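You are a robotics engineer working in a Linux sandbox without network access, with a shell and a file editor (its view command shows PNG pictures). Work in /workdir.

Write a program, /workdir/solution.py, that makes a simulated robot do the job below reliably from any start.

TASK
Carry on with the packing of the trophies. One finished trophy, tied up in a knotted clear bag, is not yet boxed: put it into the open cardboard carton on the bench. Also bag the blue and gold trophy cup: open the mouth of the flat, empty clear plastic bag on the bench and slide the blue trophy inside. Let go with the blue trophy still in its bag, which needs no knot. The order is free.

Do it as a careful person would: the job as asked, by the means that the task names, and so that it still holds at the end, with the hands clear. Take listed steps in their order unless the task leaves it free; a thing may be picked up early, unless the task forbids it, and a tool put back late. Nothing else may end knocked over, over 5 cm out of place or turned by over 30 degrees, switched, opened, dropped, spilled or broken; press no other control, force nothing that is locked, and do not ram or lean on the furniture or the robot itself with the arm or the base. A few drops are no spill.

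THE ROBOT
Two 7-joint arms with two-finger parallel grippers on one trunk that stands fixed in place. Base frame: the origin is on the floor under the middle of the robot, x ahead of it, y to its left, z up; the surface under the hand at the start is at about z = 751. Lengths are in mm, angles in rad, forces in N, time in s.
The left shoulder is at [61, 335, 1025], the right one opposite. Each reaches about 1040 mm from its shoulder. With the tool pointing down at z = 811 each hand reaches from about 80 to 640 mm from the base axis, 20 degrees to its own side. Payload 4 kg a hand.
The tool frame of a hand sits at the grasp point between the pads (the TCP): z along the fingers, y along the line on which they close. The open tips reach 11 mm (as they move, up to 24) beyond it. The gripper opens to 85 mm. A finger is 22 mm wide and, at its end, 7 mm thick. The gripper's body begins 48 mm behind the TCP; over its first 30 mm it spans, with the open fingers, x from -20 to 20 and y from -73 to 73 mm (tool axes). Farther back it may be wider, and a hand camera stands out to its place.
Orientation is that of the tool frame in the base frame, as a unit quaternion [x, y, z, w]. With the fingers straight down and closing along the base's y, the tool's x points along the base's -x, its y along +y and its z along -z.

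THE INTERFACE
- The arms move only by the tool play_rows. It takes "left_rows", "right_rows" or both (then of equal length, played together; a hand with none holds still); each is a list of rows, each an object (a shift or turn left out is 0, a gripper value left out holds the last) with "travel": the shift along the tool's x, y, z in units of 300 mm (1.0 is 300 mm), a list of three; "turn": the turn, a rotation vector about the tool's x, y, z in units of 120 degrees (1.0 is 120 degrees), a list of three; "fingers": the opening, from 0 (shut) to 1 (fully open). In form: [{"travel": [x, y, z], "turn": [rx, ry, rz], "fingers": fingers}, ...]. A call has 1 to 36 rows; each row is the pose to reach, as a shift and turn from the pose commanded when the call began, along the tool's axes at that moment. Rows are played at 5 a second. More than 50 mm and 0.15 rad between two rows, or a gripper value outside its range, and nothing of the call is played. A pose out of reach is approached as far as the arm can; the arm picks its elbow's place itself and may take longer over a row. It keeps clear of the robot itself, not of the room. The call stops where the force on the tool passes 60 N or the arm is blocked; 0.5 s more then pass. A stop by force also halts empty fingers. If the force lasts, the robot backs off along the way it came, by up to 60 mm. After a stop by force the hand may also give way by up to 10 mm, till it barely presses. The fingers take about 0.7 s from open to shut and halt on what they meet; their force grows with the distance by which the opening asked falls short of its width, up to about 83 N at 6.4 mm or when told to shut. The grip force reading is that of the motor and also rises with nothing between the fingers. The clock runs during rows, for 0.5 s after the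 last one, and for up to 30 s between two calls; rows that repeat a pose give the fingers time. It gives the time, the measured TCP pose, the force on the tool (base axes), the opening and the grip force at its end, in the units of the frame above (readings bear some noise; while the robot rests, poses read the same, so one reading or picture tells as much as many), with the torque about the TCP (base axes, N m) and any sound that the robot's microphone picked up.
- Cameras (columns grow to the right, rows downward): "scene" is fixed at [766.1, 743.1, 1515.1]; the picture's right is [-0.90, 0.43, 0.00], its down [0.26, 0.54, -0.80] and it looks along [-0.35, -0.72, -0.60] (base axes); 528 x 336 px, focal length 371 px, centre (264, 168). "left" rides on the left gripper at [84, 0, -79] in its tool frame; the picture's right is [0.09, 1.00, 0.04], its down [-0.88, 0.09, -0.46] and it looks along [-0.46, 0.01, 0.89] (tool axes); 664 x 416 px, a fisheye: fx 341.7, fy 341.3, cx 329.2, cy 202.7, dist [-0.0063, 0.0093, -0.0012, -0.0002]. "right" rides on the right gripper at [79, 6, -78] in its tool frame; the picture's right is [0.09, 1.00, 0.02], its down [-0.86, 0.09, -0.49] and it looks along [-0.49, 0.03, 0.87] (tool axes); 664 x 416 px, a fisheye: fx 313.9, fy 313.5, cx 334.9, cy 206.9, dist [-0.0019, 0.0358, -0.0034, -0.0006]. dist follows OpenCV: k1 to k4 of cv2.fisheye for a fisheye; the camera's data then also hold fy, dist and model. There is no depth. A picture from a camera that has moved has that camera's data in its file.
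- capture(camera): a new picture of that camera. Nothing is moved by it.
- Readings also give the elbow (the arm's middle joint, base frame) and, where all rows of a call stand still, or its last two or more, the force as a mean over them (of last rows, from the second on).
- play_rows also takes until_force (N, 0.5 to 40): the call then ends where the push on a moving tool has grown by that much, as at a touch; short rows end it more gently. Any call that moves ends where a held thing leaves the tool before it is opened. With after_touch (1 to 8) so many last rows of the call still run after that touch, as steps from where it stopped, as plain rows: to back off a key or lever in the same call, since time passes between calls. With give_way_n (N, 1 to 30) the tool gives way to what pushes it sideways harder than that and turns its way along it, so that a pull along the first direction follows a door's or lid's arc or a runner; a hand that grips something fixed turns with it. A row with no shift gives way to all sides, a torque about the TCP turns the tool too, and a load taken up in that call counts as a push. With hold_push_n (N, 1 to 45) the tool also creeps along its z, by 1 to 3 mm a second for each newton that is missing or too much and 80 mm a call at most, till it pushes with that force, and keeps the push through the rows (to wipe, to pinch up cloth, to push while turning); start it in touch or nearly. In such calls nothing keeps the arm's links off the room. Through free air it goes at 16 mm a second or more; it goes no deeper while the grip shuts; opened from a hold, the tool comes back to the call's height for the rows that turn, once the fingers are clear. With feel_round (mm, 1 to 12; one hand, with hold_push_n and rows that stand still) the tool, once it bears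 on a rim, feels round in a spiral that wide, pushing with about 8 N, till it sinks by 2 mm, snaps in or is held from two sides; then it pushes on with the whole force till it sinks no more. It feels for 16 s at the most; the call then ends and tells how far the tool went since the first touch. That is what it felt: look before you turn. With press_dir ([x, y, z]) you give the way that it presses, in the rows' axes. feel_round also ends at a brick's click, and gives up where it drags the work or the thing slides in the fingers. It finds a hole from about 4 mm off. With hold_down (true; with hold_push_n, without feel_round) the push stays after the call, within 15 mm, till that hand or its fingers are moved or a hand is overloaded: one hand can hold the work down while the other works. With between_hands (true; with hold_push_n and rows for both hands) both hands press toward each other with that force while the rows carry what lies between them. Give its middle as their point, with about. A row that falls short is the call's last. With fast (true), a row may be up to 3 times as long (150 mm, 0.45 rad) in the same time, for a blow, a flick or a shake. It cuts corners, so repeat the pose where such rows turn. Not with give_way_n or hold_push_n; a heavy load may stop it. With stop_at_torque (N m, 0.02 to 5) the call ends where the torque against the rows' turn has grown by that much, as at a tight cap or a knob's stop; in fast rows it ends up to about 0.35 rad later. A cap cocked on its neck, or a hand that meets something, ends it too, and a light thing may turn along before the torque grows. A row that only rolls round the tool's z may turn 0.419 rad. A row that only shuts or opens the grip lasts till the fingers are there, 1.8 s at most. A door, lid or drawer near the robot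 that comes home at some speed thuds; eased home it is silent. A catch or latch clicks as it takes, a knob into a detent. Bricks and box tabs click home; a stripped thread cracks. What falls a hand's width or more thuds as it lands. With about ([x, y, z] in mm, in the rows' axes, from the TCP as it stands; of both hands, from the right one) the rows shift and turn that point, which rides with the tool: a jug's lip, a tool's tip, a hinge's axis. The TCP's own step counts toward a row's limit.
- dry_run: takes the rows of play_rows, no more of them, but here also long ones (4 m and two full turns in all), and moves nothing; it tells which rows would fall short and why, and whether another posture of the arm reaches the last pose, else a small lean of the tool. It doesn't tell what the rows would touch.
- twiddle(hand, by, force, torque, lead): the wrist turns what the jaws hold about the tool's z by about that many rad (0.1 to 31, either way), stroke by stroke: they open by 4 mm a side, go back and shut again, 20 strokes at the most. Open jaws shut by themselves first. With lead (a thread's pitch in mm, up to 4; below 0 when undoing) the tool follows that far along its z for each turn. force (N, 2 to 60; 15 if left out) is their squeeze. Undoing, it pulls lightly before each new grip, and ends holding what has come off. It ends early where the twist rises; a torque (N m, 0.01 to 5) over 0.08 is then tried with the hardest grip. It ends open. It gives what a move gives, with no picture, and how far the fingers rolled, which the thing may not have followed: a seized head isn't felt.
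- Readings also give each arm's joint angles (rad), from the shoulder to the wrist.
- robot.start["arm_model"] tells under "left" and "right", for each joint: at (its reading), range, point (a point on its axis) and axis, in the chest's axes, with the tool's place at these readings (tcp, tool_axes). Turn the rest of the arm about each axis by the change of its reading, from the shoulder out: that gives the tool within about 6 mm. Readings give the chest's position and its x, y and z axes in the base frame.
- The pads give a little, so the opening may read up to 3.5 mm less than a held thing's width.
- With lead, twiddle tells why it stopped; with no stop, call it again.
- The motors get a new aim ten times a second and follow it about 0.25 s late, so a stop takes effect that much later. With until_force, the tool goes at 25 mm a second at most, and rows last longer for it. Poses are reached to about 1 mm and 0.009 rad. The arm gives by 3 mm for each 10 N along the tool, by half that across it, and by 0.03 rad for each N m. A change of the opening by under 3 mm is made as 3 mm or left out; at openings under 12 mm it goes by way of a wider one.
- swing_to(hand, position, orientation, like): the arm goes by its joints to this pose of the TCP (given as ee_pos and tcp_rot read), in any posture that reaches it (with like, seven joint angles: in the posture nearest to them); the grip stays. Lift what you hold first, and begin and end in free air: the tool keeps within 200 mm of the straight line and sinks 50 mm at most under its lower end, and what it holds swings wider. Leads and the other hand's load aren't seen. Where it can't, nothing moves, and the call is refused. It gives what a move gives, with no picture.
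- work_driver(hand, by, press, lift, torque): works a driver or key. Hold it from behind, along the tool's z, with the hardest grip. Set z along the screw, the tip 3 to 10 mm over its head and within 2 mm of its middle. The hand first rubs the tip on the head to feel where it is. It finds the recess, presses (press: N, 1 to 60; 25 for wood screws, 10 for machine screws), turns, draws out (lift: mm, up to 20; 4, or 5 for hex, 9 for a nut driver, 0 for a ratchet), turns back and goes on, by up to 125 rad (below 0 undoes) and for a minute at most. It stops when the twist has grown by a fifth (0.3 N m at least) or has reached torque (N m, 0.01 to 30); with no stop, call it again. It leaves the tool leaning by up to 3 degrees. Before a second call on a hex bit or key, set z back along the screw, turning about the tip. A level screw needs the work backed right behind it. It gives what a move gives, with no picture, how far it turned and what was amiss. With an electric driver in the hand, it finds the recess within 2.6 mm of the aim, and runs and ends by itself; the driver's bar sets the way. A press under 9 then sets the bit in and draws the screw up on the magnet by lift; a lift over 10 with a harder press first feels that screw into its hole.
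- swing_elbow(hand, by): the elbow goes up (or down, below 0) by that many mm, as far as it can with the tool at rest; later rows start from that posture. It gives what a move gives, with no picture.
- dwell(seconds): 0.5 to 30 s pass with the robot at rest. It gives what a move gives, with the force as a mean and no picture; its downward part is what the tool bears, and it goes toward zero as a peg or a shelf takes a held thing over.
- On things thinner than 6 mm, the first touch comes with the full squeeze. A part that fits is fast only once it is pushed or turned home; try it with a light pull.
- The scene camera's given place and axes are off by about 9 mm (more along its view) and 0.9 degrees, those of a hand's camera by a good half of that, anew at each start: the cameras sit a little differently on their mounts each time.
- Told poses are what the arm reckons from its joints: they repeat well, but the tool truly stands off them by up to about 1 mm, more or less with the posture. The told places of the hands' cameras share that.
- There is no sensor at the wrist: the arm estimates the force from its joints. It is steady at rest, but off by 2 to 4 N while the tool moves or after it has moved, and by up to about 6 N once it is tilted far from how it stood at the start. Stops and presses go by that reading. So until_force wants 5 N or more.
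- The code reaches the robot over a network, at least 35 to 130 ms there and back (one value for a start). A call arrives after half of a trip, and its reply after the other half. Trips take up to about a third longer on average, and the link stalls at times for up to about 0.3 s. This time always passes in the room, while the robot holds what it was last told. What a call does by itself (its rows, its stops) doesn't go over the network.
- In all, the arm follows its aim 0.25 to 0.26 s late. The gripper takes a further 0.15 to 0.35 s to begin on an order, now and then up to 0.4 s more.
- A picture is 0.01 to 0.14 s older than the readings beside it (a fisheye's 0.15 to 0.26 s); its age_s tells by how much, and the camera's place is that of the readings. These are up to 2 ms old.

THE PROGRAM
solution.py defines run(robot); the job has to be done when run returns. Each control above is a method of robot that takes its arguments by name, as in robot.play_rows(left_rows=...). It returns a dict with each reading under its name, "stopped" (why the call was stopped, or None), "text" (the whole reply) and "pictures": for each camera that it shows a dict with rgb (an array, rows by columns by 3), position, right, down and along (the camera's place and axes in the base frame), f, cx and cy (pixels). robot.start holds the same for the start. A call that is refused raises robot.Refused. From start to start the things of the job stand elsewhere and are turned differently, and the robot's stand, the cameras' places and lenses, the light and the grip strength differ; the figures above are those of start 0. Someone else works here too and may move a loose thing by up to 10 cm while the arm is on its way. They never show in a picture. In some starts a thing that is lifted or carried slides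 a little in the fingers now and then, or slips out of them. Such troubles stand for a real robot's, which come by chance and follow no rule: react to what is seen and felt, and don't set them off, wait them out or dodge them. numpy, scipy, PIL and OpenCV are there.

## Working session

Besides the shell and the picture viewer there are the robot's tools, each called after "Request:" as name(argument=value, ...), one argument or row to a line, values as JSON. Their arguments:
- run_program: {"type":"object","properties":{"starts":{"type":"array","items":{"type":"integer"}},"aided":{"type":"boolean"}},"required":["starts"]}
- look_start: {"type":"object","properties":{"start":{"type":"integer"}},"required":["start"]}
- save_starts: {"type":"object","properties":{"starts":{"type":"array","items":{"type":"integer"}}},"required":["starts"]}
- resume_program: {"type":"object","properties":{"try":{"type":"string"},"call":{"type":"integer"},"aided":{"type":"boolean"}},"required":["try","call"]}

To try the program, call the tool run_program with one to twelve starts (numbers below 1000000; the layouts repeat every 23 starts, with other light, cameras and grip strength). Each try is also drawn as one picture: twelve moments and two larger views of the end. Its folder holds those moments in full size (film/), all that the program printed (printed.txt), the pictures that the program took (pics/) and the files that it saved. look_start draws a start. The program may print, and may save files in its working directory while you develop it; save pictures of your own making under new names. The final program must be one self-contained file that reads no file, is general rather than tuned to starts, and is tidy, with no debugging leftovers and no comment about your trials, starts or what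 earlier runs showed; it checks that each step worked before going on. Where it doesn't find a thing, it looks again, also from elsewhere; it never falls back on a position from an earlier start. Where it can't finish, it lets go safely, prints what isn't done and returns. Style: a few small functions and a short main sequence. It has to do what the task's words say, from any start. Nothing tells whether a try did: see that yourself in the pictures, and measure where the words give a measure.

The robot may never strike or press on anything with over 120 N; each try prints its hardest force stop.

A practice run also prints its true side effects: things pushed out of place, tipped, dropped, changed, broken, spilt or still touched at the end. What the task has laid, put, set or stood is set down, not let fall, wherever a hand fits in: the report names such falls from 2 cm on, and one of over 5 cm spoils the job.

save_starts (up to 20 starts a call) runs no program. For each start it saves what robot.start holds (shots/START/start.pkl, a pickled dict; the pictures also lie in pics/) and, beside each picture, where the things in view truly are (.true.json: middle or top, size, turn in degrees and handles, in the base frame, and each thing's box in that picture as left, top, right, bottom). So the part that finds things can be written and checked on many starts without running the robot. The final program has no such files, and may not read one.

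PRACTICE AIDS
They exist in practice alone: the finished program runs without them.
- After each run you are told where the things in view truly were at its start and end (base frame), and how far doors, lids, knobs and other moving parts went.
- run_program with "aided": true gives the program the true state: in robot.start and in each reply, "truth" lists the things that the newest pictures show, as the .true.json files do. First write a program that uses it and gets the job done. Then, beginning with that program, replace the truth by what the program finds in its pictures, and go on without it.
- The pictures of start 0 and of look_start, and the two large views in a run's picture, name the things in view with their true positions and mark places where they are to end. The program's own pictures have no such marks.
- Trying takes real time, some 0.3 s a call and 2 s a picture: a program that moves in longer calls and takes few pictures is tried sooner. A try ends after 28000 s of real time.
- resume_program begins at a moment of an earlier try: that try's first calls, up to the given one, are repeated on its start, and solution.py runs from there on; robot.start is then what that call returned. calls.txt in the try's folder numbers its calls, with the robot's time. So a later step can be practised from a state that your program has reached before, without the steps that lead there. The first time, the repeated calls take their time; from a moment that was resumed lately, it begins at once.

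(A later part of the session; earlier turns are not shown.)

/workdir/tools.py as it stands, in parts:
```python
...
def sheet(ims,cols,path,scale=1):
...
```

```bash
cd /workdir && cat src/d_plan.py src/e_look.py src/f_pack.py
```

```text
# ---------------------------------------------------------------- keeping clear

LEAST_ROOM, AMPLE_ROOM = 8., 30.


def hand_balls(opening):
    """Balls (x, y, z, radius) in the tool frame that cover the gripper, its cameras and the wrist."""
    gap = opening / 2
    finger = (gap + 3, 14 - .15 * opening, 11), (gap + 7, -12, 14), (.7 * gap + 17, -38, 18), (.3 * gap + 42, -65, 21)
    return np.array([(0, side * y, z, radius) for side in (-1, 1) for y, z, radius in finger] +
                    [(0, 0, -back, 40 + back / 50) for back in range(95, 280, 36)] +
                    [(78, 0, -92, 27), (58, -24, -165, 30), (58, 24, -165, 30)])


def posed(pose, balls):
    centres = apply(pose, balls[:, :3])
    return np.concatenate([centres, balls[:, 3:] + 0 * centres[..., :1]], -1)


def round_balls(axis, scale):
    """Balls that cover the trophy or the pack at an axis frame."""
    profile = (-88, 38), (-50, 47), (-10, 45), (30, 37), (70, 26), (104, 20)
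    return posed(axis, scale * np.array([(4, 0, along, radius) for along, radius in profile]))


def arm_balls(arm, joints, opening):
    """The tool's poses and the balls that cover the whole arm, for many postures."""
    tool, points, axes = arm.forward(joints)
    shoulder, elbow, wrist = np.swapaxes(points[:, 1::2], 0, 1)
    centres = [*np.linspace(shoulder, elbow, 5)[1:], *np.linspace(elbow, wrist, 9)[1:-1],
               wrist - 18 * axes[:, 5], wrist + 18 * axes[:, 5]]
    links = np.insert(np.stack(centres, 1), 3, [55, 55, 55, 68, 60, 54, 48, 44, 44, 44, 48, 42, 42], axis=2)
    return tool, np.concatenate([links, posed(tool, hand_balls(opening))], 1)


def obstacles(bench):
    """Boxes, as pose and half size: the robot's mast and columns, the shelf's zone and the carton's panels."""
    yield shift(-30, 0, 1000), (24, 24, 900)
    for side in (-1, 1):
        yield shift(60, 330 * side, 800), (48, 48, 160)
    yield bench.work @ shift(bench.scale * np.array([415, 0, 700])), bench.scale * np.array([300, 900, 190])
    for corners in carton_panels():
        first, second, _, last = apply(bench.carton, corners * bench.scale)
        pose, sides = shift((second + last) / 2), np.array([second - first, last - first])
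        pose[:3, :3] = unit(np.vstack([sides, np.cross(*sides)])).T
        yield pose, (*np.linalg.norm(sides, axis=1) / 2, 2)


class Space:
    """The room that one arm has, with the thing that it holds, among the other things."""

    def __init__(self, rig, bench, hand, opening=None, handling=None):
        self.rig, self.bench, self.hand, self.arm = rig, bench, hand, rig.arms[hand]
        self.opening = rig.opening(hand) if opening is None else opening
        self.boxes = [(inverse(pose), half) for pose, half in obstacles(bench)]
        other, = set(HANDS) - {hand}
        things = [axis for name, axis in bench.lying.items() if name not in (handling, 'bag')]
        if rig.held[other] is not None:
            things.append(rig.pose(other) @ rig.held[other])
        _, (balls,) = arm_balls(rig.arms[other], rig.joints(other)[None], rig.opening(other))
        self.balls = np.vstack([balls] + [round_balls(axis, bench.scale) for axis in things])

    def room(self, joints, held=None):
        """For many postures: the least gap to anything, and the height of the lowest part over the bench."""
        tool, balls = arm_balls(self.arm, joints, self.opening)
        gaps = [6 * ((balls[..., 2] - balls[..., 3]).min(1) - self.bench.height)]
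        if held is not None:
            balls = np.concatenate([balls, round_balls(tool @ held, self.bench.scale)], 1)
        centres, radii = balls[..., :3].reshape(-1, 3), balls[..., 3]
        nearest = (cdist(centres, self.balls[:, :3]) - self.balls[:, 3]).min(1)
        for into_box, half in self.boxes:
            outside = np.maximum(np.abs(apply(into_box, centres)) - half, 0)
            nearest = np.minimum(nearest, np.sqrt(np.einsum('ij,ij->i', outside, outside)))
        gaps.append((nearest.reshape(radii.shape) - radii).min(1))
        return np.minimum(*gaps), (balls[..., 2] - radii).min(1) - self.bench.height

    def trace(self, way, held=None, joints=None):
        """The gaps along many ways (a list of stacks of poses), below zero where out of reach, and the last postures."""
        joints, gaps = self.arm.upright(way[0])[0] if joints is None else joints, []
        for pose in [way[0]] + [pose for a, b in zip(way, way[1:]) for pose in between(a, b, steps(a, b, 40, .2))]:
            joints, short = self.arm.follow(joints, pose, 2)
            gaps.append(np.minimum(self.room(joints, held)[0], AMPLE_ROOM) - 5 * np.maximum(short - .5, 0))
        return np.array(gaps), joints

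    def route(self, goal):
        """Postures that lead clear of everything from where the arm is to the upright posture for a pose."""
        now, ((end,), (short,)) = self.rig.joints(self.hand), self.arm.upright(goal[None])
        held = self.rig.held[self.hand]
        end_gaps, end_heights = self.room(np.array([now, end]), held)
        floor = min(*end_heights, 140 * self.bench.scale) - 2 * AMPLE_ROOM

        def postures(detours):
            return np.linspace(now, end, 4) + np.pad(detours.reshape(-1, 2, 7), ((0, 0), (1, 1), (0, 0)))

        def gaps(detours):
            stops = postures(detours)
            joints = np.linspace(stops[:, :-1], stops[:, 1:], 12, endpoint=False, axis=2).reshape(-1, 7)
            gap, height = self.room(joints, held)
            beyond = np.abs(np.clip(stops, *self.arm.limits) - stops)[:, 1:-1].sum((1, 2))
            return np.minimum(gap, height - floor).reshape(len(detours), -1) - 1000 * beyond[:, None]

        def score(detours, _):
            lack = np.maximum(1.5 * AMPLE_ROOM - gaps(detours), 0)
            return -np.sqrt((lack ** 2).sum(1)) - 10 * np.linalg.norm(detours, axis=1)

        if short < 3 and gaps(np.zeros((1, 14))).min() >= min(1.5 * AMPLE_ROOM, end_gaps.min() - 1):
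            return [end]
        best, _ = search(score, np.random.default_rng(0).normal(0, .3, (400, 14)), [.15] * 14, keep=8, rounds=6)
        if short >= 3 or gaps(best[None]).min() < min(LEAST_ROOM, end_gaps[0] - 1):
            raise Setback(f'the {self.hand} arm has no clear way')
        return postures(best)[0, 1:]


def choose(gaps, awkwardness, choices, spread):
    """The choice that keeps clear best without being awkward, or None if none keeps clear."""
    def score(rows, _):
        gap = gaps(rows)
        return gap.min(0) + gap.mean(0) + 3 * np.minimum(gap.min(0) - 2 * LEAST_ROOM, 0) - (awkwardness(rows) ** 2).sum(1)

    best, _ = search(score, choices, spread, keep=24, rounds=8)
    note('choice', best.round(), gaps(best[None])[:, 0].round())
    return best if gaps(best[None]).min() > LEAST_ROOM else None


def travel(rig, bench, hand, goal):
    for joints in Space(rig, bench, hand).route(goal):
        rig.swing(hand, joints)


def park(rig, bench, hand):
    side = 1 if hand == 'left' else -1
    travel(rig, bench, hand, leaning([330, 520 * side, bench.height + 370], 180 + 70 * side, 0, 0))


# ---------------------------------------------------------------- looking and taking

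def find(name, views, bench, near=None):
    """Note where the pack, the trophy or the bag lies, or forget it if the views don't show it."""
    if name == 'bag':
        frame, fit = find_bag(views, bench.height, bench.scale)
    else:
        frame, fit = find_round(pack_fit if name == 'pack' else trophy_fit, views, bench, near)
    note('find', name, round(fit, 2), place(frame), None if near is None else difference(near, frame))
    bench.lying.pop(name, None)
    if fit > {'pack': .55, 'trophy': .38, 'bag': .3}[name]:
        bench.lying[name] = frame
    return bench.lying.get(name)


def tour(rig, height):
    """Pairs of views of the whole bench, by the left and the right hand from four stations."""
    views = []
    for station in ((360, 220, 180, 0, 0), (360, -220, 180, 0, 0)), ((430, 300, 270, 0, 15), (390, -250, 170, -10, 30)), \
                   ((480, 90, 310, 310, 65), (390, -420, 90, 0, 30)), ((480, 150, 0, 0, 28), (380, -540, 15, 15, 65)):
        rig.try_move({hand: [leaning([x, y, height], *angles)] for hand, (x, y, *angles) in zip(HANDS, station)}, opening=0.)
        if not views:
            for hand in HANDS:
                rig.untwist(hand)
        views.append(rig.look(*HANDS))
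    return zip(*views)


def survey(rig):
    first = [View(picture, camera, rig) for camera, picture in rig.state['pictures'].items()]
    left, right = tour(rig, min(rig.pose(hand)[2, 3] for hand in HANDS) + 30)
    scene = rig.look('scene')
    calibrate(rig, [*first, *left, *right, *scene])
    height = bench_height([view for view in first if view.camera in HANDS] + [*left, *right])
    carton, scale, fit = find_carton([left[2], *right[1:], *scene], height, height / 756)
    bench = SimpleNamespace(height=height, scale=scale, carton=carton, lying={})
    bench.work = find('bag', [left[0], left[3], right[1]], bench)
    find('pack', [left[0], left[1], left[3]], bench)
    find('trophy', [left[0], left[2], right[0]], bench)
    return bench


def seek(rig, bench, name):
    if name not in bench.lying:
        raise Setback(f'the {name} is not to be seen')


def take(rig, bench, hand, name, way_to, opening, least_width):
    """Go along the way to a thing, looking again at both stops on it, and grip it."""
    def look_again(before):
        now = find(name, rig.look(hand), bench, before)
        if now is None or steps(before, now, 30, .25) > 1:
            rig.move(hand, way_to(before)[0])
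            raise Setback(f'the {name} is no longer where it was')
        return now

    rig.grip(hand, opening)
    travel(rig, bench, hand, way_to(bench.lying[name])[0])
    from_above = look_again(bench.lying[name])
    rig.move(hand, way_to(from_above)[1], pace=25)
    thing = look_again(from_above)
    thing = thing @ shift(difference(thing, from_above)[0] * Z)
    rig.move(hand, way_to(thing)[1])
    arrived = rig.try_move({hand: way_to(thing)[2:]}, pace=10, until_force=8)
    note('take', arrived, rig.state['stopped'])
    if not arrived or rig.grip(hand, 0, 3) < least_width:
        rig.grip(hand, opening)
        rig.move(hand, *way_to(thing)[1::-1], pace=25)
        raise Setback(f'the grip on the {name} failed')
    note('held', rig.opening(hand), rig.state[hand + '_finger_force'])
    del bench.lying[name]
    rig.held[hand] = inverse(rig.pose(hand)) @ thing


# ---------------------------------------------------------------- boxing the pack

def top_grip(scale, tilt):
    """The tool's pose in a round thing's axis frame for a grip from above, leaning over the foot by tilt."""
    return shift(9 * scale, 0, 42 * scale) @ turn(Y, -84 - tilt) @ turn(Z, 180)


def descent(thing, scale, tilt):
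    """The way down to a grip from above; it begins where the camera sees the whole thing."""
    grip = thing @ top_grip(scale, tilt)
    return [shift(130 * Z) @ thing @ top_grip(scale, np.maximum(tilt, 30)), shift(25 * Z) @ grip @ shift(-45 * Z), grip]


def boxing_way(rig, bench, choices):
    """For rows of choices: the way from above the carton down into the gap along its middle."""
    tilt, yaw, roll, pitch, along, spare, up, back, aside, lean = choices.T
    pack = bench.carton @ shift(along, 0, 35 * bench.scale + spare) @ pointing(0 * Z, yaw, pitch + 5) @ turn(Z, roll)
    laid = pack @ top_grip(bench.scale, tilt)
    out = unit((place(bench.carton) - rig.arms['right'].shoulder) * [1, 1, 0])
    offset = np.stack([335 * bench.scale + up, back, aside], -1) @ [Z, -out, np.cross(out, Z)]
    return [shift(offset) @ turn(np.cross(out, Z), lean, place(laid)) @ laid, shift(75 * Z) @ laid, laid]


def plan_boxing(rig, bench):
    picking, laying = (Space(rig, bench, 'right', opening, 'pack') for opening in (FULL_OPENING, 70))

    def gaps(choices):
        tilt = choices[:, 0]
        return np.vstack([picking.trace(descent(bench.lying['pack'], bench.scale, tilt))[0],
                          laying.trace(boxing_way(rig, bench, choices), inverse(top_grip(bench.scale, tilt)))[0]])

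    def awkwardness(choices):
        tilt, yaw = choices.T[:2]
        return np.column_stack([tilt / 25, np.maximum(np.abs(tilt - 19) - 19, 0), (yaw - 180 * np.round(yaw / 180)) / 4,
                                (yaw - 180) / 90, choices[:, 2:] / [15, 3, 10, 4, 25, 100, 60, 25]])

    choices = every([0, 12, 24, 36], [0, 180], range(-45, 46, 15), [0], [0], [0], [0], [0, 60, 120], [0], [0, 15, 30])
    return choose(gaps, awkwardness, choices, [5, 3, 7, 2, 5, 3, 15, 20, 20, 6])


def box_pack(rig, bench):
    seek(rig, bench, 'pack')
    park(rig, bench, 'left')
    choice = plan_boxing(rig, bench)
    above, low, laid = boxing_way(rig, bench, choice)
    take(rig, bench, 'right', 'pack', lambda pack: descent(pack, bench.scale, choice[0]), FULL_OPENING, 35)
    rig.move('right', *descent(rig.pose('right') @ rig.held['right'], bench.scale, choice[0])[:1], pace=20)
    keep('lifted', rig, bench, rig.look('right'))
    travel(rig, bench, 'right', above)
    keep('above', rig, bench, rig.look('right', 'scene'))
    rig.move('right', low, pace=25)
    rig.try_move({'right': [laid]}, pace=10, until_force=6)
    note('laid', (place(rig.pose('right') @ rig.held['right'])[2] - bench.height) / bench.scale, rig.force('right'), rig.opening('right'), rig.state['stopped'])
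    rig.grip('right', rig.opening('right') + 12)
    rig.held['right'] = None
    rig.move('right', low, pace=15)
    rig.move('right', above, pace=30)
    keep('boxed', rig, bench, rig.look('right'))
```

```bash
cd /workdir && cat src/g_bag.py; cat mk.py dbg.py e16.py dev.py
```

```text
# ---------------------------------------------------------------- bagging the trophy

TROPHY_LENGTH = 227.
RIM_OPENING = 24.
READY_DEPTH = -40.


def rim_grip(scale, choices):
    """The tool's pose in the trophy's axis frame for a grip on the wall of its cup, right (1) or left (-1)."""
    side, roll = choices.T[:2]
    return turn(Z, roll) @ shift(3, 28 * scale * side, -113 * scale) @ turn(X, 5 * side) @ turn(Y, -14) @ shift(10 * Z)


def rim_way(trophy, scale, choices):
    grip = trophy @ rim_grip(scale, choices)
    return [shift(80 * Z) @ grip @ shift(-45 * Z), grip @ shift(-58 * Z), grip]


class Mouth:
    """Poses at the bag's mouth; depth is how far the trophy's foot has gone into it."""

    def __init__(self, rig, bench):
        self.scale, self.length = bench.scale, TROPHY_LENGTH * bench.scale
        self.lip = bench.lying['bag'] @ shift(17 - BAG_LENGTH * bench.scale / 2, -2, 0)
        for self.lean in range(22, 0, -2):
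            if rig.arms['left'].upright(self.holding(0)[None])[1] < 1:
                break
        self.deepest = self.length + 32 + .8 * self.lean

    def lifted(self, depth):
        marks = [0, 100, self.length + 35, self.length + 50]
        return self.lip @ shift(np.interp(depth, marks, [60, 60, 10, 0]), 0, np.interp(depth, marks, [110, 120, 110, 102]))

    def pinching(self, height):
        return self.lip @ leaning(height * Z, 185, 0, 0)

    def holding(self, depth):
        lean = self.lean - np.interp(depth, [100, self.length + 35], [11, 0])
        return self.lifted(depth) @ leaning(0 * Z, 185, 180, lean) @ shift(-24 * Z)

    def waiting(self):
        """The trophy's axis frame before the mouth, clear of the pinching hand."""
        return self.lip @ pointing([-110, 0, 45], 0, 45) @ shift(-self.length / 2 * Z)

    def feeding(self, depth, choices):
        """The trophy's axis frame: it dives in under the lifted lip, foot first, and levels out."""
        roll, skew = choices.T[2:4]
        pitch = np.interp(depth, [READY_DEPTH, 0, 60, 130, self.length + 35], [33, 25, 15, 8, 5])
        below = np.interp(depth, [60, 150], [34, 51 * self.scale])
        return self.lifted(depth) @ pointing(0 * Z, skew, pitch) @ shift(-below, 0, depth - 22 - self.length / 2) @ turn(Z, roll)


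def carrying_way(rig, grip, mouth, choices):
    """The tool's way up from the grip and low along the front of the bench, its wrist circling the shoulder."""
    back, first_swing, first_yaw, second_yaw, out, up = choices.T[4:]
    foot = shift(*rig.arms['right'].shoulder[:2], mouth.lip[2, 3] + up)
    reach = max(330, mouth.lip[0, 3] - 230) + out
    stops = (first_swing - 8, first_yaw + 90, 20, 205), (38, second_yaw + 70, 20, 205), (80, 20, 26, 260)
    return [shift(-back, 30, 70) @ grip] + [
        foot @ turn(Z, swing) @ shift(reach, 0, height) @ pointing(0 * Z, yaw - swing, pitch) @ shift(310 * Z)
        for swing, yaw, pitch, height in stops]


def plan_bagging(rig, bench):
    mouth, space = Mouth(rig, bench), Space(rig, bench, 'right', RIM_OPENING, 'trophy')

    def gaps(choices):
        grip, way = rim_grip(bench.scale, choices), rim_way(bench.lying['trophy'], bench.scale, choices)
        feeding = [mouth.feeding(depth, choices) @ grip for depth in (READY_DEPTH, 0, 60, 130, mouth.deepest)]
        carrying = carrying_way(rig, way[-1], mouth, choices) + [mouth.waiting() @ grip, feeding[0]]
        picked, joints = space.trace(way)
        carried, joints = space.trace(carrying, inverse(grip), joints)
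        return np.vstack([picked, carried, space.trace(feeding, None, joints)[0]])

    choices = every([1, -1], [-20, 0, 20], [0], [0], [0, 40], [-10, 0], [0, 20], [0, 15], [0], [0, 70])
    return choose(gaps, lambda rows: rows[:, 1:] / [10, 8, 2.5, 40, 15, 15, 15, 30, 40], choices,
                  [0, 6, 6, 2, 15, 6, 6, 6, 12, 20])


def pinch_lip(rig, bench, mouth):
    """Pinch up the upper sheet of the bag at its mouth with the left hand and lift it."""
    opening = 42 * bench.scale
    rig.grip('left', opening)
    travel(rig, bench, 'left', mouth.pinching(150) @ shift(-30 * X))
    before = bench.lying['bag']
    now = find('bag', rig.look('left'), bench, before)
    bench.lying['bag'] = before
    rig.move('left', mouth.pinching(50), pace=30)
    rig.move('left', mouth.pinching(28))
    rig.grip('left', opening, 5, hold_push_n=4)
    rig.grip('left', 0, hold_push_n=4)
    note('pinch', rig.opening('left'), rig.force('left'), place(rig.pose('left'))[2] - bench.height)
    rig.try_move({'left': [mouth.pinching(80)]}, pace=15)
    note('lifted', rig.opening('left'), rig.state['stopped'])
    if rig.opening('left') < .7:
        raise Setback('the fingers did not catch the lip of the bag')
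    rig.move('left', mouth.holding(READY_DEPTH), pace=15)


def measure_held(rig, bench):
    """Note how the trophy sits in the right hand, as the cameras show it."""
    views, tool, held = rig.look(*HANDS), rig.pose('right'), rig.held['right']

    def slid(guesses):
        return shift(guesses[..., :3]) @ turn(X, guesses[..., 3]) @ turn(Y, guesses[..., 4]) @ held

    best, fit = search(lambda guesses, coarse: trophy_fit(views, tool @ slid(guesses), bench.scale, coarse / 2),
                       every([-6, 0, 6], [0], [-6, 0, 6, 12], range(-9, 10, 3), range(-30, 16, 3)), [3, 2, 3, 2, 2], keep=12)
    note('in hand', best, fit, 'foot moves', apply(slid(best) - held, [113 * bench.scale * Z]))
    keep('held', views, tool, held, slid(best))
    rig.held['right'] = slid(best)


def feed(rig, mouth, choice):
    """Slide the trophy in under the lifted lip while the left hand draws the lip over it."""
    grip = inverse(rig.held['right'])
    for depths in np.split(np.linspace(READY_DEPTH, mouth.deepest, 42), 7):
        ways = {'left': [mouth.holding(depth) for depth in depths],
                'right': [mouth.feeding(depth, choice) @ grip for depth in depths]}
        arrived = rig.try_move(ways, pace=20)
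        note('feed', depths[-1].round(), arrived, rig.state['stopped'], [(rig.opening(h), rig.force(h)) for h in HANDS])
        rig.look(*HANDS)
        if not arrived or rig.opening('left') < .7 or np.linalg.norm(rig.force('left')) > 14:
            raise Setback('the trophy did not slide into the bag')


def bag_trophy(rig, bench):
    seek(rig, bench, 'trophy')
    seek(rig, bench, 'bag')
    park(rig, bench, 'left')
    choice, mouth = plan_bagging(rig, bench), Mouth(rig, bench)
    take(rig, bench, 'right', 'trophy', lambda trophy: rim_way(trophy, bench.scale, choice), RIM_OPENING, 3)
    rig.move('right', *carrying_way(rig, rig.pose('right'), mouth, choice), pace=30)
    rig.move('right', mouth.waiting() @ inverse(rig.held['right']), pace=20)
    note('waiting', rig.joints('right'), mouth.lean)
    keep('state', rig, bench, choice, mouth)
    for _ in range(3):
        try:
            pinch_lip(rig, bench, mouth)
            break
        except Setback as trouble:
            note(trouble)
    rig.look(*HANDS)
    rig.move('right', mouth.feeding(READY_DEPTH, choice) @ inverse(rig.held['right']), pace=15)
    measure_held(rig, bench)
    keep('state', rig, bench, choice, mouth)
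    feed(rig, mouth, choice)
    rig.grip('right', RIM_OPENING - 2)
    rig.held['right'] = None
    rig.move('right', rig.pose('right') @ shift(-80 * Z), pace=12)
    rig.look(*HANDS)
    rig.grip('left', 30)
    rig.move('left', shift(100 * Z) @ rig.pose('left'), mouth.pinching(250) @ shift(-110 * X), pace=20)
    keep('final', rig.look(*HANDS), mouth)
# mk.py main.py [run state]  -> solution.py
import sys,glob,base64,re
s=''.join(open(f).read() for f in sorted(glob.glob('src/*.py')))+open('dbg.py').read()
if len(sys.argv)>2:
    d=open('dev.py').read(); s+=d[d.index('def revive'):d.index('def load')]
    s+=f"SAVED={base64.b64encode(open(f'runs/{sys.argv[2]}/{sys.argv[3]}.pkl','rb').read())!r}\n"
    s+="def resumed(robot):\n    import base64\n    rig,*rest=revive(pickle.loads(base64.b64decode(SAVED))); rig.robot=robot; rig.state=robot.dwell(seconds=.5); return (rig,*rest)\n"
open('solution.py','w').write(s+open(sys.argv[1]).read())

import time, pickle, copy
np.set_printoptions(precision=2, suppress=True, linewidth=200)
T0 = time.time()
KEPT = []
def note(*a):
    with open('log.txt', 'a') as f: print(round(time.time() - T0), *a, file=f)
def plain(x):
    if isinstance(x, View): return ('View', {k: v for k, v in vars(x).items() if k in ('camera', 'mounts', 'told', 'focal', 'centre', 'angles', 'radii', 'rgb', 'usable')})
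    if isinstance(x, Rig): return ('Rig', dict(state={k: v for k, v in x.state.items() if k != 'pictures'}, mounts=x.mounts, held=x.held, arms={h: vars(a) for h, a in x.arms.items()}))
    if isinstance(x, Mouth): return ('Mouth', vars(x))
    if isinstance(x, (list, tuple)): return [plain(y) for y in x]
    return x
def keep(name, *a):
    KEPT.append(name)
    pickle.dump(plain(a), open(f'{name}{KEPT.count(name)}.pkl', 'wb'))
    if isinstance(a[0], Rig): note('kept', name, KEPT.count(name), 'at time', a[0].state['time'])

def run(robot):
    rig=Rig(robot); bench=survey(rig); box_pack(rig,bench); bag_trophy(rig,bench)
import glob,pickle,time,sys,os
for f in sorted(glob.glob('/workdir/src/*.py')): exec(compile(open(f).read(),f,'exec'))
from tools import sheet, truth as truth_of
np.set_printoptions(precision=2,suppress=True,linewidth=200)
class Rb: pass
def dataset(s):
    start,raw,state=pickle.load(open(sorted(glob.glob(f'/workdir/runs/02[12]_start{s}/data.pkl'))[-1],'rb'))
    r=Rb(); r.start=start; rig=Rig(r); views=[]
    for p in raw:
        if p['tool'] is not None:
            h=p['camera']; rig.state={h+'_ee_pos':p['tool'][:3,3],h+'_tcp_rot':Rotation.from_matrix(p['tool'][:3,:3]).as_quat(),h+'_opening':p['opening']}
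        views.append(View(p,p['camera'],rig))
    rig.state=state
    T=truth_of(s) if s<43 else start['truth']; g=lambda n:[t for t in T if t['name']==n]
    car=g('packing carton')[0]
    tr=dict(zt=car['foot_top_z'][0],k=car['size'][0]/293,carton=(*car['centre'][:2],car['yaw']),pack=np.array(g('knotted trophy pack')[0]['centre']),trophy=np.array(min(g('trophy cup'),key=lambda t:np.hypot(t['centre'][0]-400,t['centre'][1]+200))['centre']),bag=np.array(g('clear plastic bag')[0]['corners']))
    if os.path.exists(f'/workdir/v/cal{s}.pkl'): m,tr['zv']=pickle.load(open(f'/workdir/v/cal{s}.pkl','rb')); rig.mounts.update(m)
    return rig,views,tr
ALL=range(23,46)
def note(*a): pass
def revive(x):
    if isinstance(x,tuple) and x and x[0]=='View':
        d=x[1]; r=Rb(); r.mounts=d['mounts']
        v=View(dict(position=d['told'][:3,3],right=d['told'][:3,0],down=d['told'][:3,1],along=d['told'][:3,2],f=1,cx=0,cy=0,rgb=d['rgb']),'scene',r); vars(v).update(d); return v
    if isinstance(x,tuple) and x and x[0]=='Rig':
        g=Rig.__new__(Rig); vars(g).update(x[1]); g.arms={}
        for h,a in x[1]['arms'].items(): g.arms[h]=Arm.__new__(Arm); vars(g.arms[h]).update(a)
        return g
    if isinstance(x,tuple) and x and x[0]=='Mouth':
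        m=Mouth.__new__(Mouth); vars(m).update(x[1]); return m
    if isinstance(x,list): return [revive(y) for y in x]
    return x
def load(run,name): return revive(pickle.load(open(f'/workdir/runs/{run}/{name}.pkl','rb')))
def keep(*a): pass
def dots(im,v,pts,col,r=1):
    for p in v.pixels(np.reshape(pts,(-1,3))):
        if np.abs(p).max()<3000: cv2.circle(im,(int(round(p[0])),int(round(p[1]))),r,col,-1)
def ring(ax,z,r,n=32): a=np.linspace(0,2*np.pi,n,endpoint=False); return apply(ax,np.c_[r*np.cos(a),r*np.sin(a),z+0*a])
```

```bash
cd /workdir && cat exp.py; echo ------; cat e19.py; echo ------; cat e20.py; echo ------; cat t18.py; echo -----; cat t15.py; echo ----; cat sh.py crop.py pv.py; ls runs | tail -30
```

```text
def true_bench(rig):
    T=rig.state['truth']; g=lambda n:[t for t in T if t['name']==n][0]
    car=g('packing carton'); h=car['foot_top_z'][0]; k=car['size'][0]/293
    B=SimpleNamespace(height=h,scale=k,carton=shift(*car['centre'][:2],h)@turn(Z,car['yaw']),lying={})
    B.work=B.lying['bag']=true_mouth(rig,h)@shift(BAG_LENGTH*k/2,0,0); return B
def true_mouth(rig,h,T=None):
    C=np.array([t for t in (T or rig.state['truth']) if t['name']=='clear plastic bag'][0]['corners']); m=(C[1]+C[2])/2
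    return shift(m[0],m[1],h)@turn(Z,heading(C[0]+C[3]-C[1]-C[2]))

def prelude(robot):
    rig=Rig(robot); B=true_bench(rig); k=B.scale; M=true_mouth(rig,B.height)
    rig.try_move({h:[leaning([360,220*s,1170+B.height-750],180,0,0)] for h,s in zip(HANDS,(1,-1))},opening=85.)
    for h in HANDS: rig.untwist(h)
    park(rig,B,'left'); travel(rig,B,'right',M@pointing([-95,-35,65],10,15))
    rig.try_move({'right':[M@pointing([-125,-45,42],14,8)]})
    travel(rig,B,'left',M@leaning([70,0,170],185,0,0))
    return rig,B,k,M
------
def run(robot):
    rig,B,k,M=prelude(robot)
    for d,y,ops,f in VARIANTS:
        P=lambda h,x=0: M@leaning([d+x,y,h],182,0,0)
        rig.grip('left',ops[0])
        rig.move('left',P(45),pace=30); rig.move('left',P(27)); f0=rig.force('left')[2]
        rig.grip('left',ops[0],4,hold_push_n=f); z0=rig.pose('left')[2,3]-B.height
        for o in ops[1:]: rig.grip('left',o,2,hold_push_n=f)
        z1=rig.pose('left')[2,3]-B.height; o1=rig.opening('left'); f1=rig.force('left')[2]
        rig.try_move({'left':[P(65)]},pace=20)
        robot.capture(camera='right')
        o2=rig.opening('left')
        if o2>.3:
            rig.try_move({'left':[P(32)]},pace=20); rig.grip('left',30); rig.try_move({'left':[P(80)]},pace=25)
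        M0=M; M=true_mouth(rig,B.height,robot.capture(camera='left')['truth'])
        note(d,y,ops,f,'->',o1,o2,'z',round(z0,1),round(z1,1),'f',f0,f1,'moved',difference(M0,M)[0][:2].round())
VARIANTS=[(14,0,(40,26,14,0),8),(14,0,(14,0),8),(14,0,(14,0),4),(14,0,(14,0),15),(-3,0,(14,0),8),(-3,0,(26,14,0),4),(14,-6,(26,14,0),8),(14,6,(26,14,0),8),(35,0,(26,14,0),8)]
------
def run(robot):
    rig,bench,choice,mouth=resumed(robot); grip=inverse(rig.held['right'])
    for d in np.linspace(264,mouth.deepest,4):
        ok=rig.try_move({'left':[mouth.holding(d)],'right':[mouth.feeding(d,choice)@grip]},pace=10)
        note(d,ok,rig.joints('left'),rig.joints('right'),[l for l in rig.state['text'].split('\n') if 'row' in l])
        if not ok: break
------
from t15 import *
import dev
dev.note=lambda t,c,g: print(c,g.min())
for s in (23,24,27,30,41,44):
    rig,B=setup(s); B.lying=dict(bag=B.bag,trophy=B.trophy); t0=time.time()
    print(s,Mouth(rig,B).lean,end=' ')
    c=plan_bagging(rig,B); print(time.time()-t0)
-----
from dev import *
Bs=pickle.load(open('v/bench.pkl','rb'))
def setq(rig,h,q,o=0):
    T=rig.arms[h].forward(q[None])[0][0]; rig.state=dict(rig.state); rig.state.update({h+'_joint angles':q,h+'_ee_pos':place(T),h+'_tcp_rot':Rotation.from_matrix(T[:3,:3]).as_quat(),h+'_opening':o})
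def setup(s):
    start,raw,state=pickle.load(open(sorted(glob.glob(f'/workdir/runs/02[12]_start{s}/data.pkl'))[-1],'rb'))
    r=Rb(); r.start=start; rig=Rig(r); B=Bs[s]; B.work=B.bag
    setq(rig,'left',rig.arms['left'].upright(leaning([330,600,B.height+330],220,0,0)[None])[0][0])
    setq(rig,'right',rig.arms['right'].upright(leaning([360,-220,B.height+360],180,0,0)[None])[0][0])
    return rig,B
if __name__=='__main__':
  for s in ALL:
    rig,B=setup(s); t0=time.time()
    for rel in (0,1):
        if rel: B.pack=axis_frame(B.bag@shift(-285*B.scale,20,0)@turn(Z,-90),B.scale)
        c,g=plan_boxing(rig,B); grip,way=boxing_way(rig,B,c[None]); 
        print(s,rel,c.round(),round(g,1),Space(rig,B,'right',70).trace(way,inverse(grip))[:,0].round(),round(time.time()-t0,1),flush=True)
        if g>10: break
----
import sys,glob,os
from tools import *
run=sorted(glob.glob('runs/'+sys.argv[1]+'*'))[-1] if sys.argv[1]!='last' else sorted(glob.glob('runs/*'))[-1]
fs=sorted(glob.glob(run+'/pics/*.png'))
fs=[f for f in fs if not os.path.basename(f).startswith('000')]
cols=int(sys.argv[2]) if len(sys.argv)>2 else 3
if len(sys.argv)>3 and sys.argv[3]!='all': fs=eval('fs['+sys.argv[3]+']') if ':' in sys.argv[3] else [fs[int(i)] for i in sys.argv[3].split(',')]
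sc=float(sys.argv[4]) if len(sys.argv)>4 else 1
ims=[]
for f in fs:
    im=np.array(Image.open(f).convert('RGB')); cv2.putText(im,os.path.basename(f)[:-4],(5,18),0,0.6,(255,0,0),2); ims.append(im)
sheet(ims,cols,'v/s.png',sc); print(run,len(fs))
import sys,glob
from tools import *
# usage: crop.py cols zoom  run:pic:x:y ...   (crop 260x220 about x,y)
ims=[];z=float(sys.argv[2])
for a in sys.argv[3:]:
    r,p,x,y=a.split(':'); f=glob.glob(f'runs/{r}*/pics/{p}_*.png')[0]
    im=np.array(Image.open(f).convert('RGB')); w,h=int(480/z),int(400/z)
    c=cv2.getRectSubPix(im,(w,h),(float(x),float(y))); c=cv2.resize(c,(480,400),interpolation=cv2.INTER_CUBIC); cv2.putText(c,r+' '+p,(5,18),0,0.6,(255,0,0),2); ims.append(c)
sheet(ims,int(sys.argv[1]),'v/s.png',1)
import sys,glob,os
from tools import *
ims=[]; W=int(sys.argv[2]); cols=1440//W; ry=int(sys.argv[3])
for d in sorted(glob.glob('runs/'+sys.argv[1]+'*')):
    R=sorted(glob.glob(d+'/pics/*_right.png'))[1:]
    for cam,c,w in (('right',(350,ry),300),('left',(345,240),400))[:int(sys.argv[4])]:
        for f in R:
            n=int(os.path.basename(f)[:3]); f=f if cam=='right' else f'{d}/pics/{n-1:03d}_left.png'
            im=np.array(Image.open(f).convert('RGB')); im=cv2.resize(cv2.getRectSubPix(im,(w,int(w*.66)),c),(W,int(W*.66)),interpolation=cv2.INTER_CUBIC)
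            ims.append(np.clip(im*(235/np.percentile(im,99)),0,255).astype(np.uint8))
sheet(ims,cols,'v/s.png',1)
021_start33
021_start34
022_start35
022_start36
022_start37
022_start38
022_start39
022_start40
022_start41
022_start42
022_start43
022_start44
022_start45
023_start23
023_start37
024_start23
024_start30
025_start23
025_start24
026_start35
026_start37
027_start35
027_start37
028_start35
028_start37
029_start35
029_start37
030_start35
030_start37
031_start24
```

```bash
cd /workdir && cat runs/025_start24/log.txt; cat runs/025_start24/calls.txt | tail -60 | cut -c1-200; ls runs/025_start24 runs/025_start24/pics | head -120
```

```text
41 find bag 0.62 [718.73  92.74 865.33] None
44 find pack 0.85 [378.95 371.25 894.73] None
46 find trophy 0.61 [ 404.24 -204.5   894.73] None
79 choice [ 17. 180.   0.   1.  -1.   0.  -8.  -4.   5.  17.] [30. 30. 30. 30. 30. 30. 30. 30. 30. 30. 30. 26. 22. 21. 21. 21.]
97 find pack 0.85 [382.62 366.65 894.73] (array([ 0.53, -3.01,  5.03]), array([-0.03, -0.  ,  0.  ]))
102 find pack 0.79 [382.93 367.51 894.73] (array([-0.09, -0.41, -0.82]), array([-0.01,  0.  ,  0.  ]))
107 take True None
110 held 55.2 51.8
116 kept lifted 1 at time 73.3
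136 kept above 1 at time 83.7
185 laid 35.17327912971367 [1.6 1.2 3.5] 54.8 None
221 kept boxed 1 at time 98.3
229 choice [ 1.  4. -0.  0.  4.  1. -1.  2.  8. 20.] [30. 30. 30. 30. 30. 30. 30. 30. 30. 30. 30. 30. 30. 30. 30. 30. 30. 30. 30. 30. 30. 30. 30. 30. 30. 30. 30. 30. 30. 30. 30. 30. 30. 30. 30. 30. 30. 30. 30. 30.]
261 find trophy 0.39 [ 414.02 -208.31  894.73] (array([-0.22, 10.29, -2.05]), array([ 0.08,  0.  , -0.01]))
265 find trophy 0.55 [ 406.13 -209.65  894.73] (array([-0.21, -7.74, -2.02]), array([-0.08,  0.  ,  0.01]))
270 take True None
272 held 6.0 52.5
289 waiting [ 1.29  0.17 -0.16  1.7  -2.52 -1.17  1.45] 22
289 kept state 1 at time 146.0
330 find bag 0.38 [717.41  90.48 865.33] (array([-1.3 , -2.27,  0.  ]), array([0., 0., 0.]))
350 pinch 0.8 [ 0.5 -0.3  3.5] 24.472437986108616
356 lifted 0.8 None
387 in hand [ 8.89 -5.55 -2.17 -1.09 -2.21] 0.4342104443009351 foot moves [[-0.44 -0.94  0.08]]
387 kept state 2 at time 185.2
396 feed 2.0 True None [(0.8, array([-1.1,  0.3,  1.2])), (5.5, array([ 2.2,  4. , -2.4]))]
412 feed 53.0 True None [(0.8, array([ 0.1,  1.8, -0.3])), (5.5, array([1.5, 4.1, 0.1]))]
430 feed 104.0 True None [(0.8, array([-1.4, -0.6, -0.4])), (5.5, array([ 1.7,  3.9, -0.1]))]
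449 feed 154.0 True None [(0.8, array([-0.1,  0.2,  0.7])), (5.5, array([ 2.2,  1. , -0.9]))]
467 feed 205.0 True None [(0.8, array([-1.8,  0.9, -0.2])), (5.5, array([ 0.3,  3.9, -0.7]))]
486 feed 256.0 True None [(0.8, array([-1.8, -0.9,  0.5])), (5.5, array([ 2.7,  3.4, -1.6]))]
499 feed 306.0 False None [(0.8, array([-1.8, -1.1,  0.1])), (5.5, array([ 2.2,  3.4, -1. ]))]
61 129.4 s play_rows
62 130.5 s dwell
63 130.6 s capture
64 132.4 s play_rows
65 135.3 s play_rows
66 137.1 s play_rows
67 143.6 s play_rows
68 146.0 s play_rows
69 147.8 s play_rows
70 150.6 s swing_to
71 153.4 s swing_to
72 156.2 s swing_to
73 159.0 s swing_to
74 161.8 s swing_to
75 164.7 s swing_to
76 167.4 s swing_to
77 170.2 s swing_to
78 171.3 s dwell
79 171.4 s capture
80 173.0 s play_rows
81 173.8 s play_rows
82 175.4 s play_rows
83 177.7 s play_rows
84 179.1 s play_rows
85 180.9 s play_rows
86 182.1 s dwell
87 182.2 s capture
88 182.3 s capture
89 184.1 s play_rows
90 185.2 s dwell
91 185.3 s capture
92 185.6 s capture
93 187.6 s play_rows
94 188.7 s dwell
95 188.8 s capture
96 188.9 s capture
97 190.8 s play_rows
98 191.9 s dwell
99 192.0 s capture
100 192.2 s capture
101 194.2 s play_rows
102 195.3 s dwell
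103 195.5 s capture
104 195.6 s capture
105 197.6 s play_rows
106 198.7 s dwell
107 198.8 s capture
108 199.0 s capture
109 200.9 s play_rows
110 202.0 s dwell
111 202.1 s capture
112 202.3 s capture
113 204.3 s play_rows
114 205.4 s dwell
115 205.5 s capture
116 205.7 s capture
117 206.6 s play_rows
118 207.7 s dwell
119 207.8 s capture
120 208.1 s capture
runs/025_start24:
above1.pkl
boxed1.pkl
calls.txt
film
film.png
held1.pkl
lifted1.pkl
log.txt
pics
printed.txt
solution.py
state1.pkl
state2.pkl

runs/025_start24/pics:
000_left.json
000_left.png
000_right.json
000_right.png
000_scene.json
000_scene.png
003_left.json
003_left.png
004_right.json
004_right.png
008_left.json
008_left.png
009_right.json
009_right.png
013_left.json
013_left.png
014_right.json
014_right.png
017_left.json
017_left.png
018_right.json
018_right.png
021_scene.json
021_scene.png
035_right.json
035_right.png
038_right.json
038_right.png
045_right.json
045_right.png
052_right.json
052_right.png
053_scene.json
053_scene.png
062_right.json
062_right.png
075_right.json
075_right.png
078_right.json
078_right.png
099_left.json
099_left.png
108_left.json
108_left.png
109_right.json
109_right.png
112_left.json
112_left.png
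113_right.json
113_right.png
116_left.json
116_left.png
117_right.json
117_right.png
121_left.json
121_left.png
122_right.json
122_right.png
125_left.json
125_left.png
126_right.json
126_right.png
129_left.json
129_left.png
130_right.json
130_right.png
134_left.json
134_left.png
135_right.json
135_right.png
138_left.json
138_left.png
139_right.json
139_right.png
142_left.json
142_left.png
143_right.json
143_right.png
```

```bash
cd /workdir && python - <<'E'
from tools import *
import glob
fs=['runs/025_start24/pics/%s.png'%n for n in ('108_left','109_right','112_left','113_right','121_left','122_right')]
sheet([np.array(Image.open(f).convert('RGB')) for f in fs],2,'v/s.png',1)
E
ls runs/025_start24/film
```

```text
00_0s.png
01_12s.png
02_38s.png
03_54s.png
04_68s.png
05_84s.png
06_97s.png
07_124s.png
08_144s.png
09_162s.png
10_191s.png
11_208s.png
```

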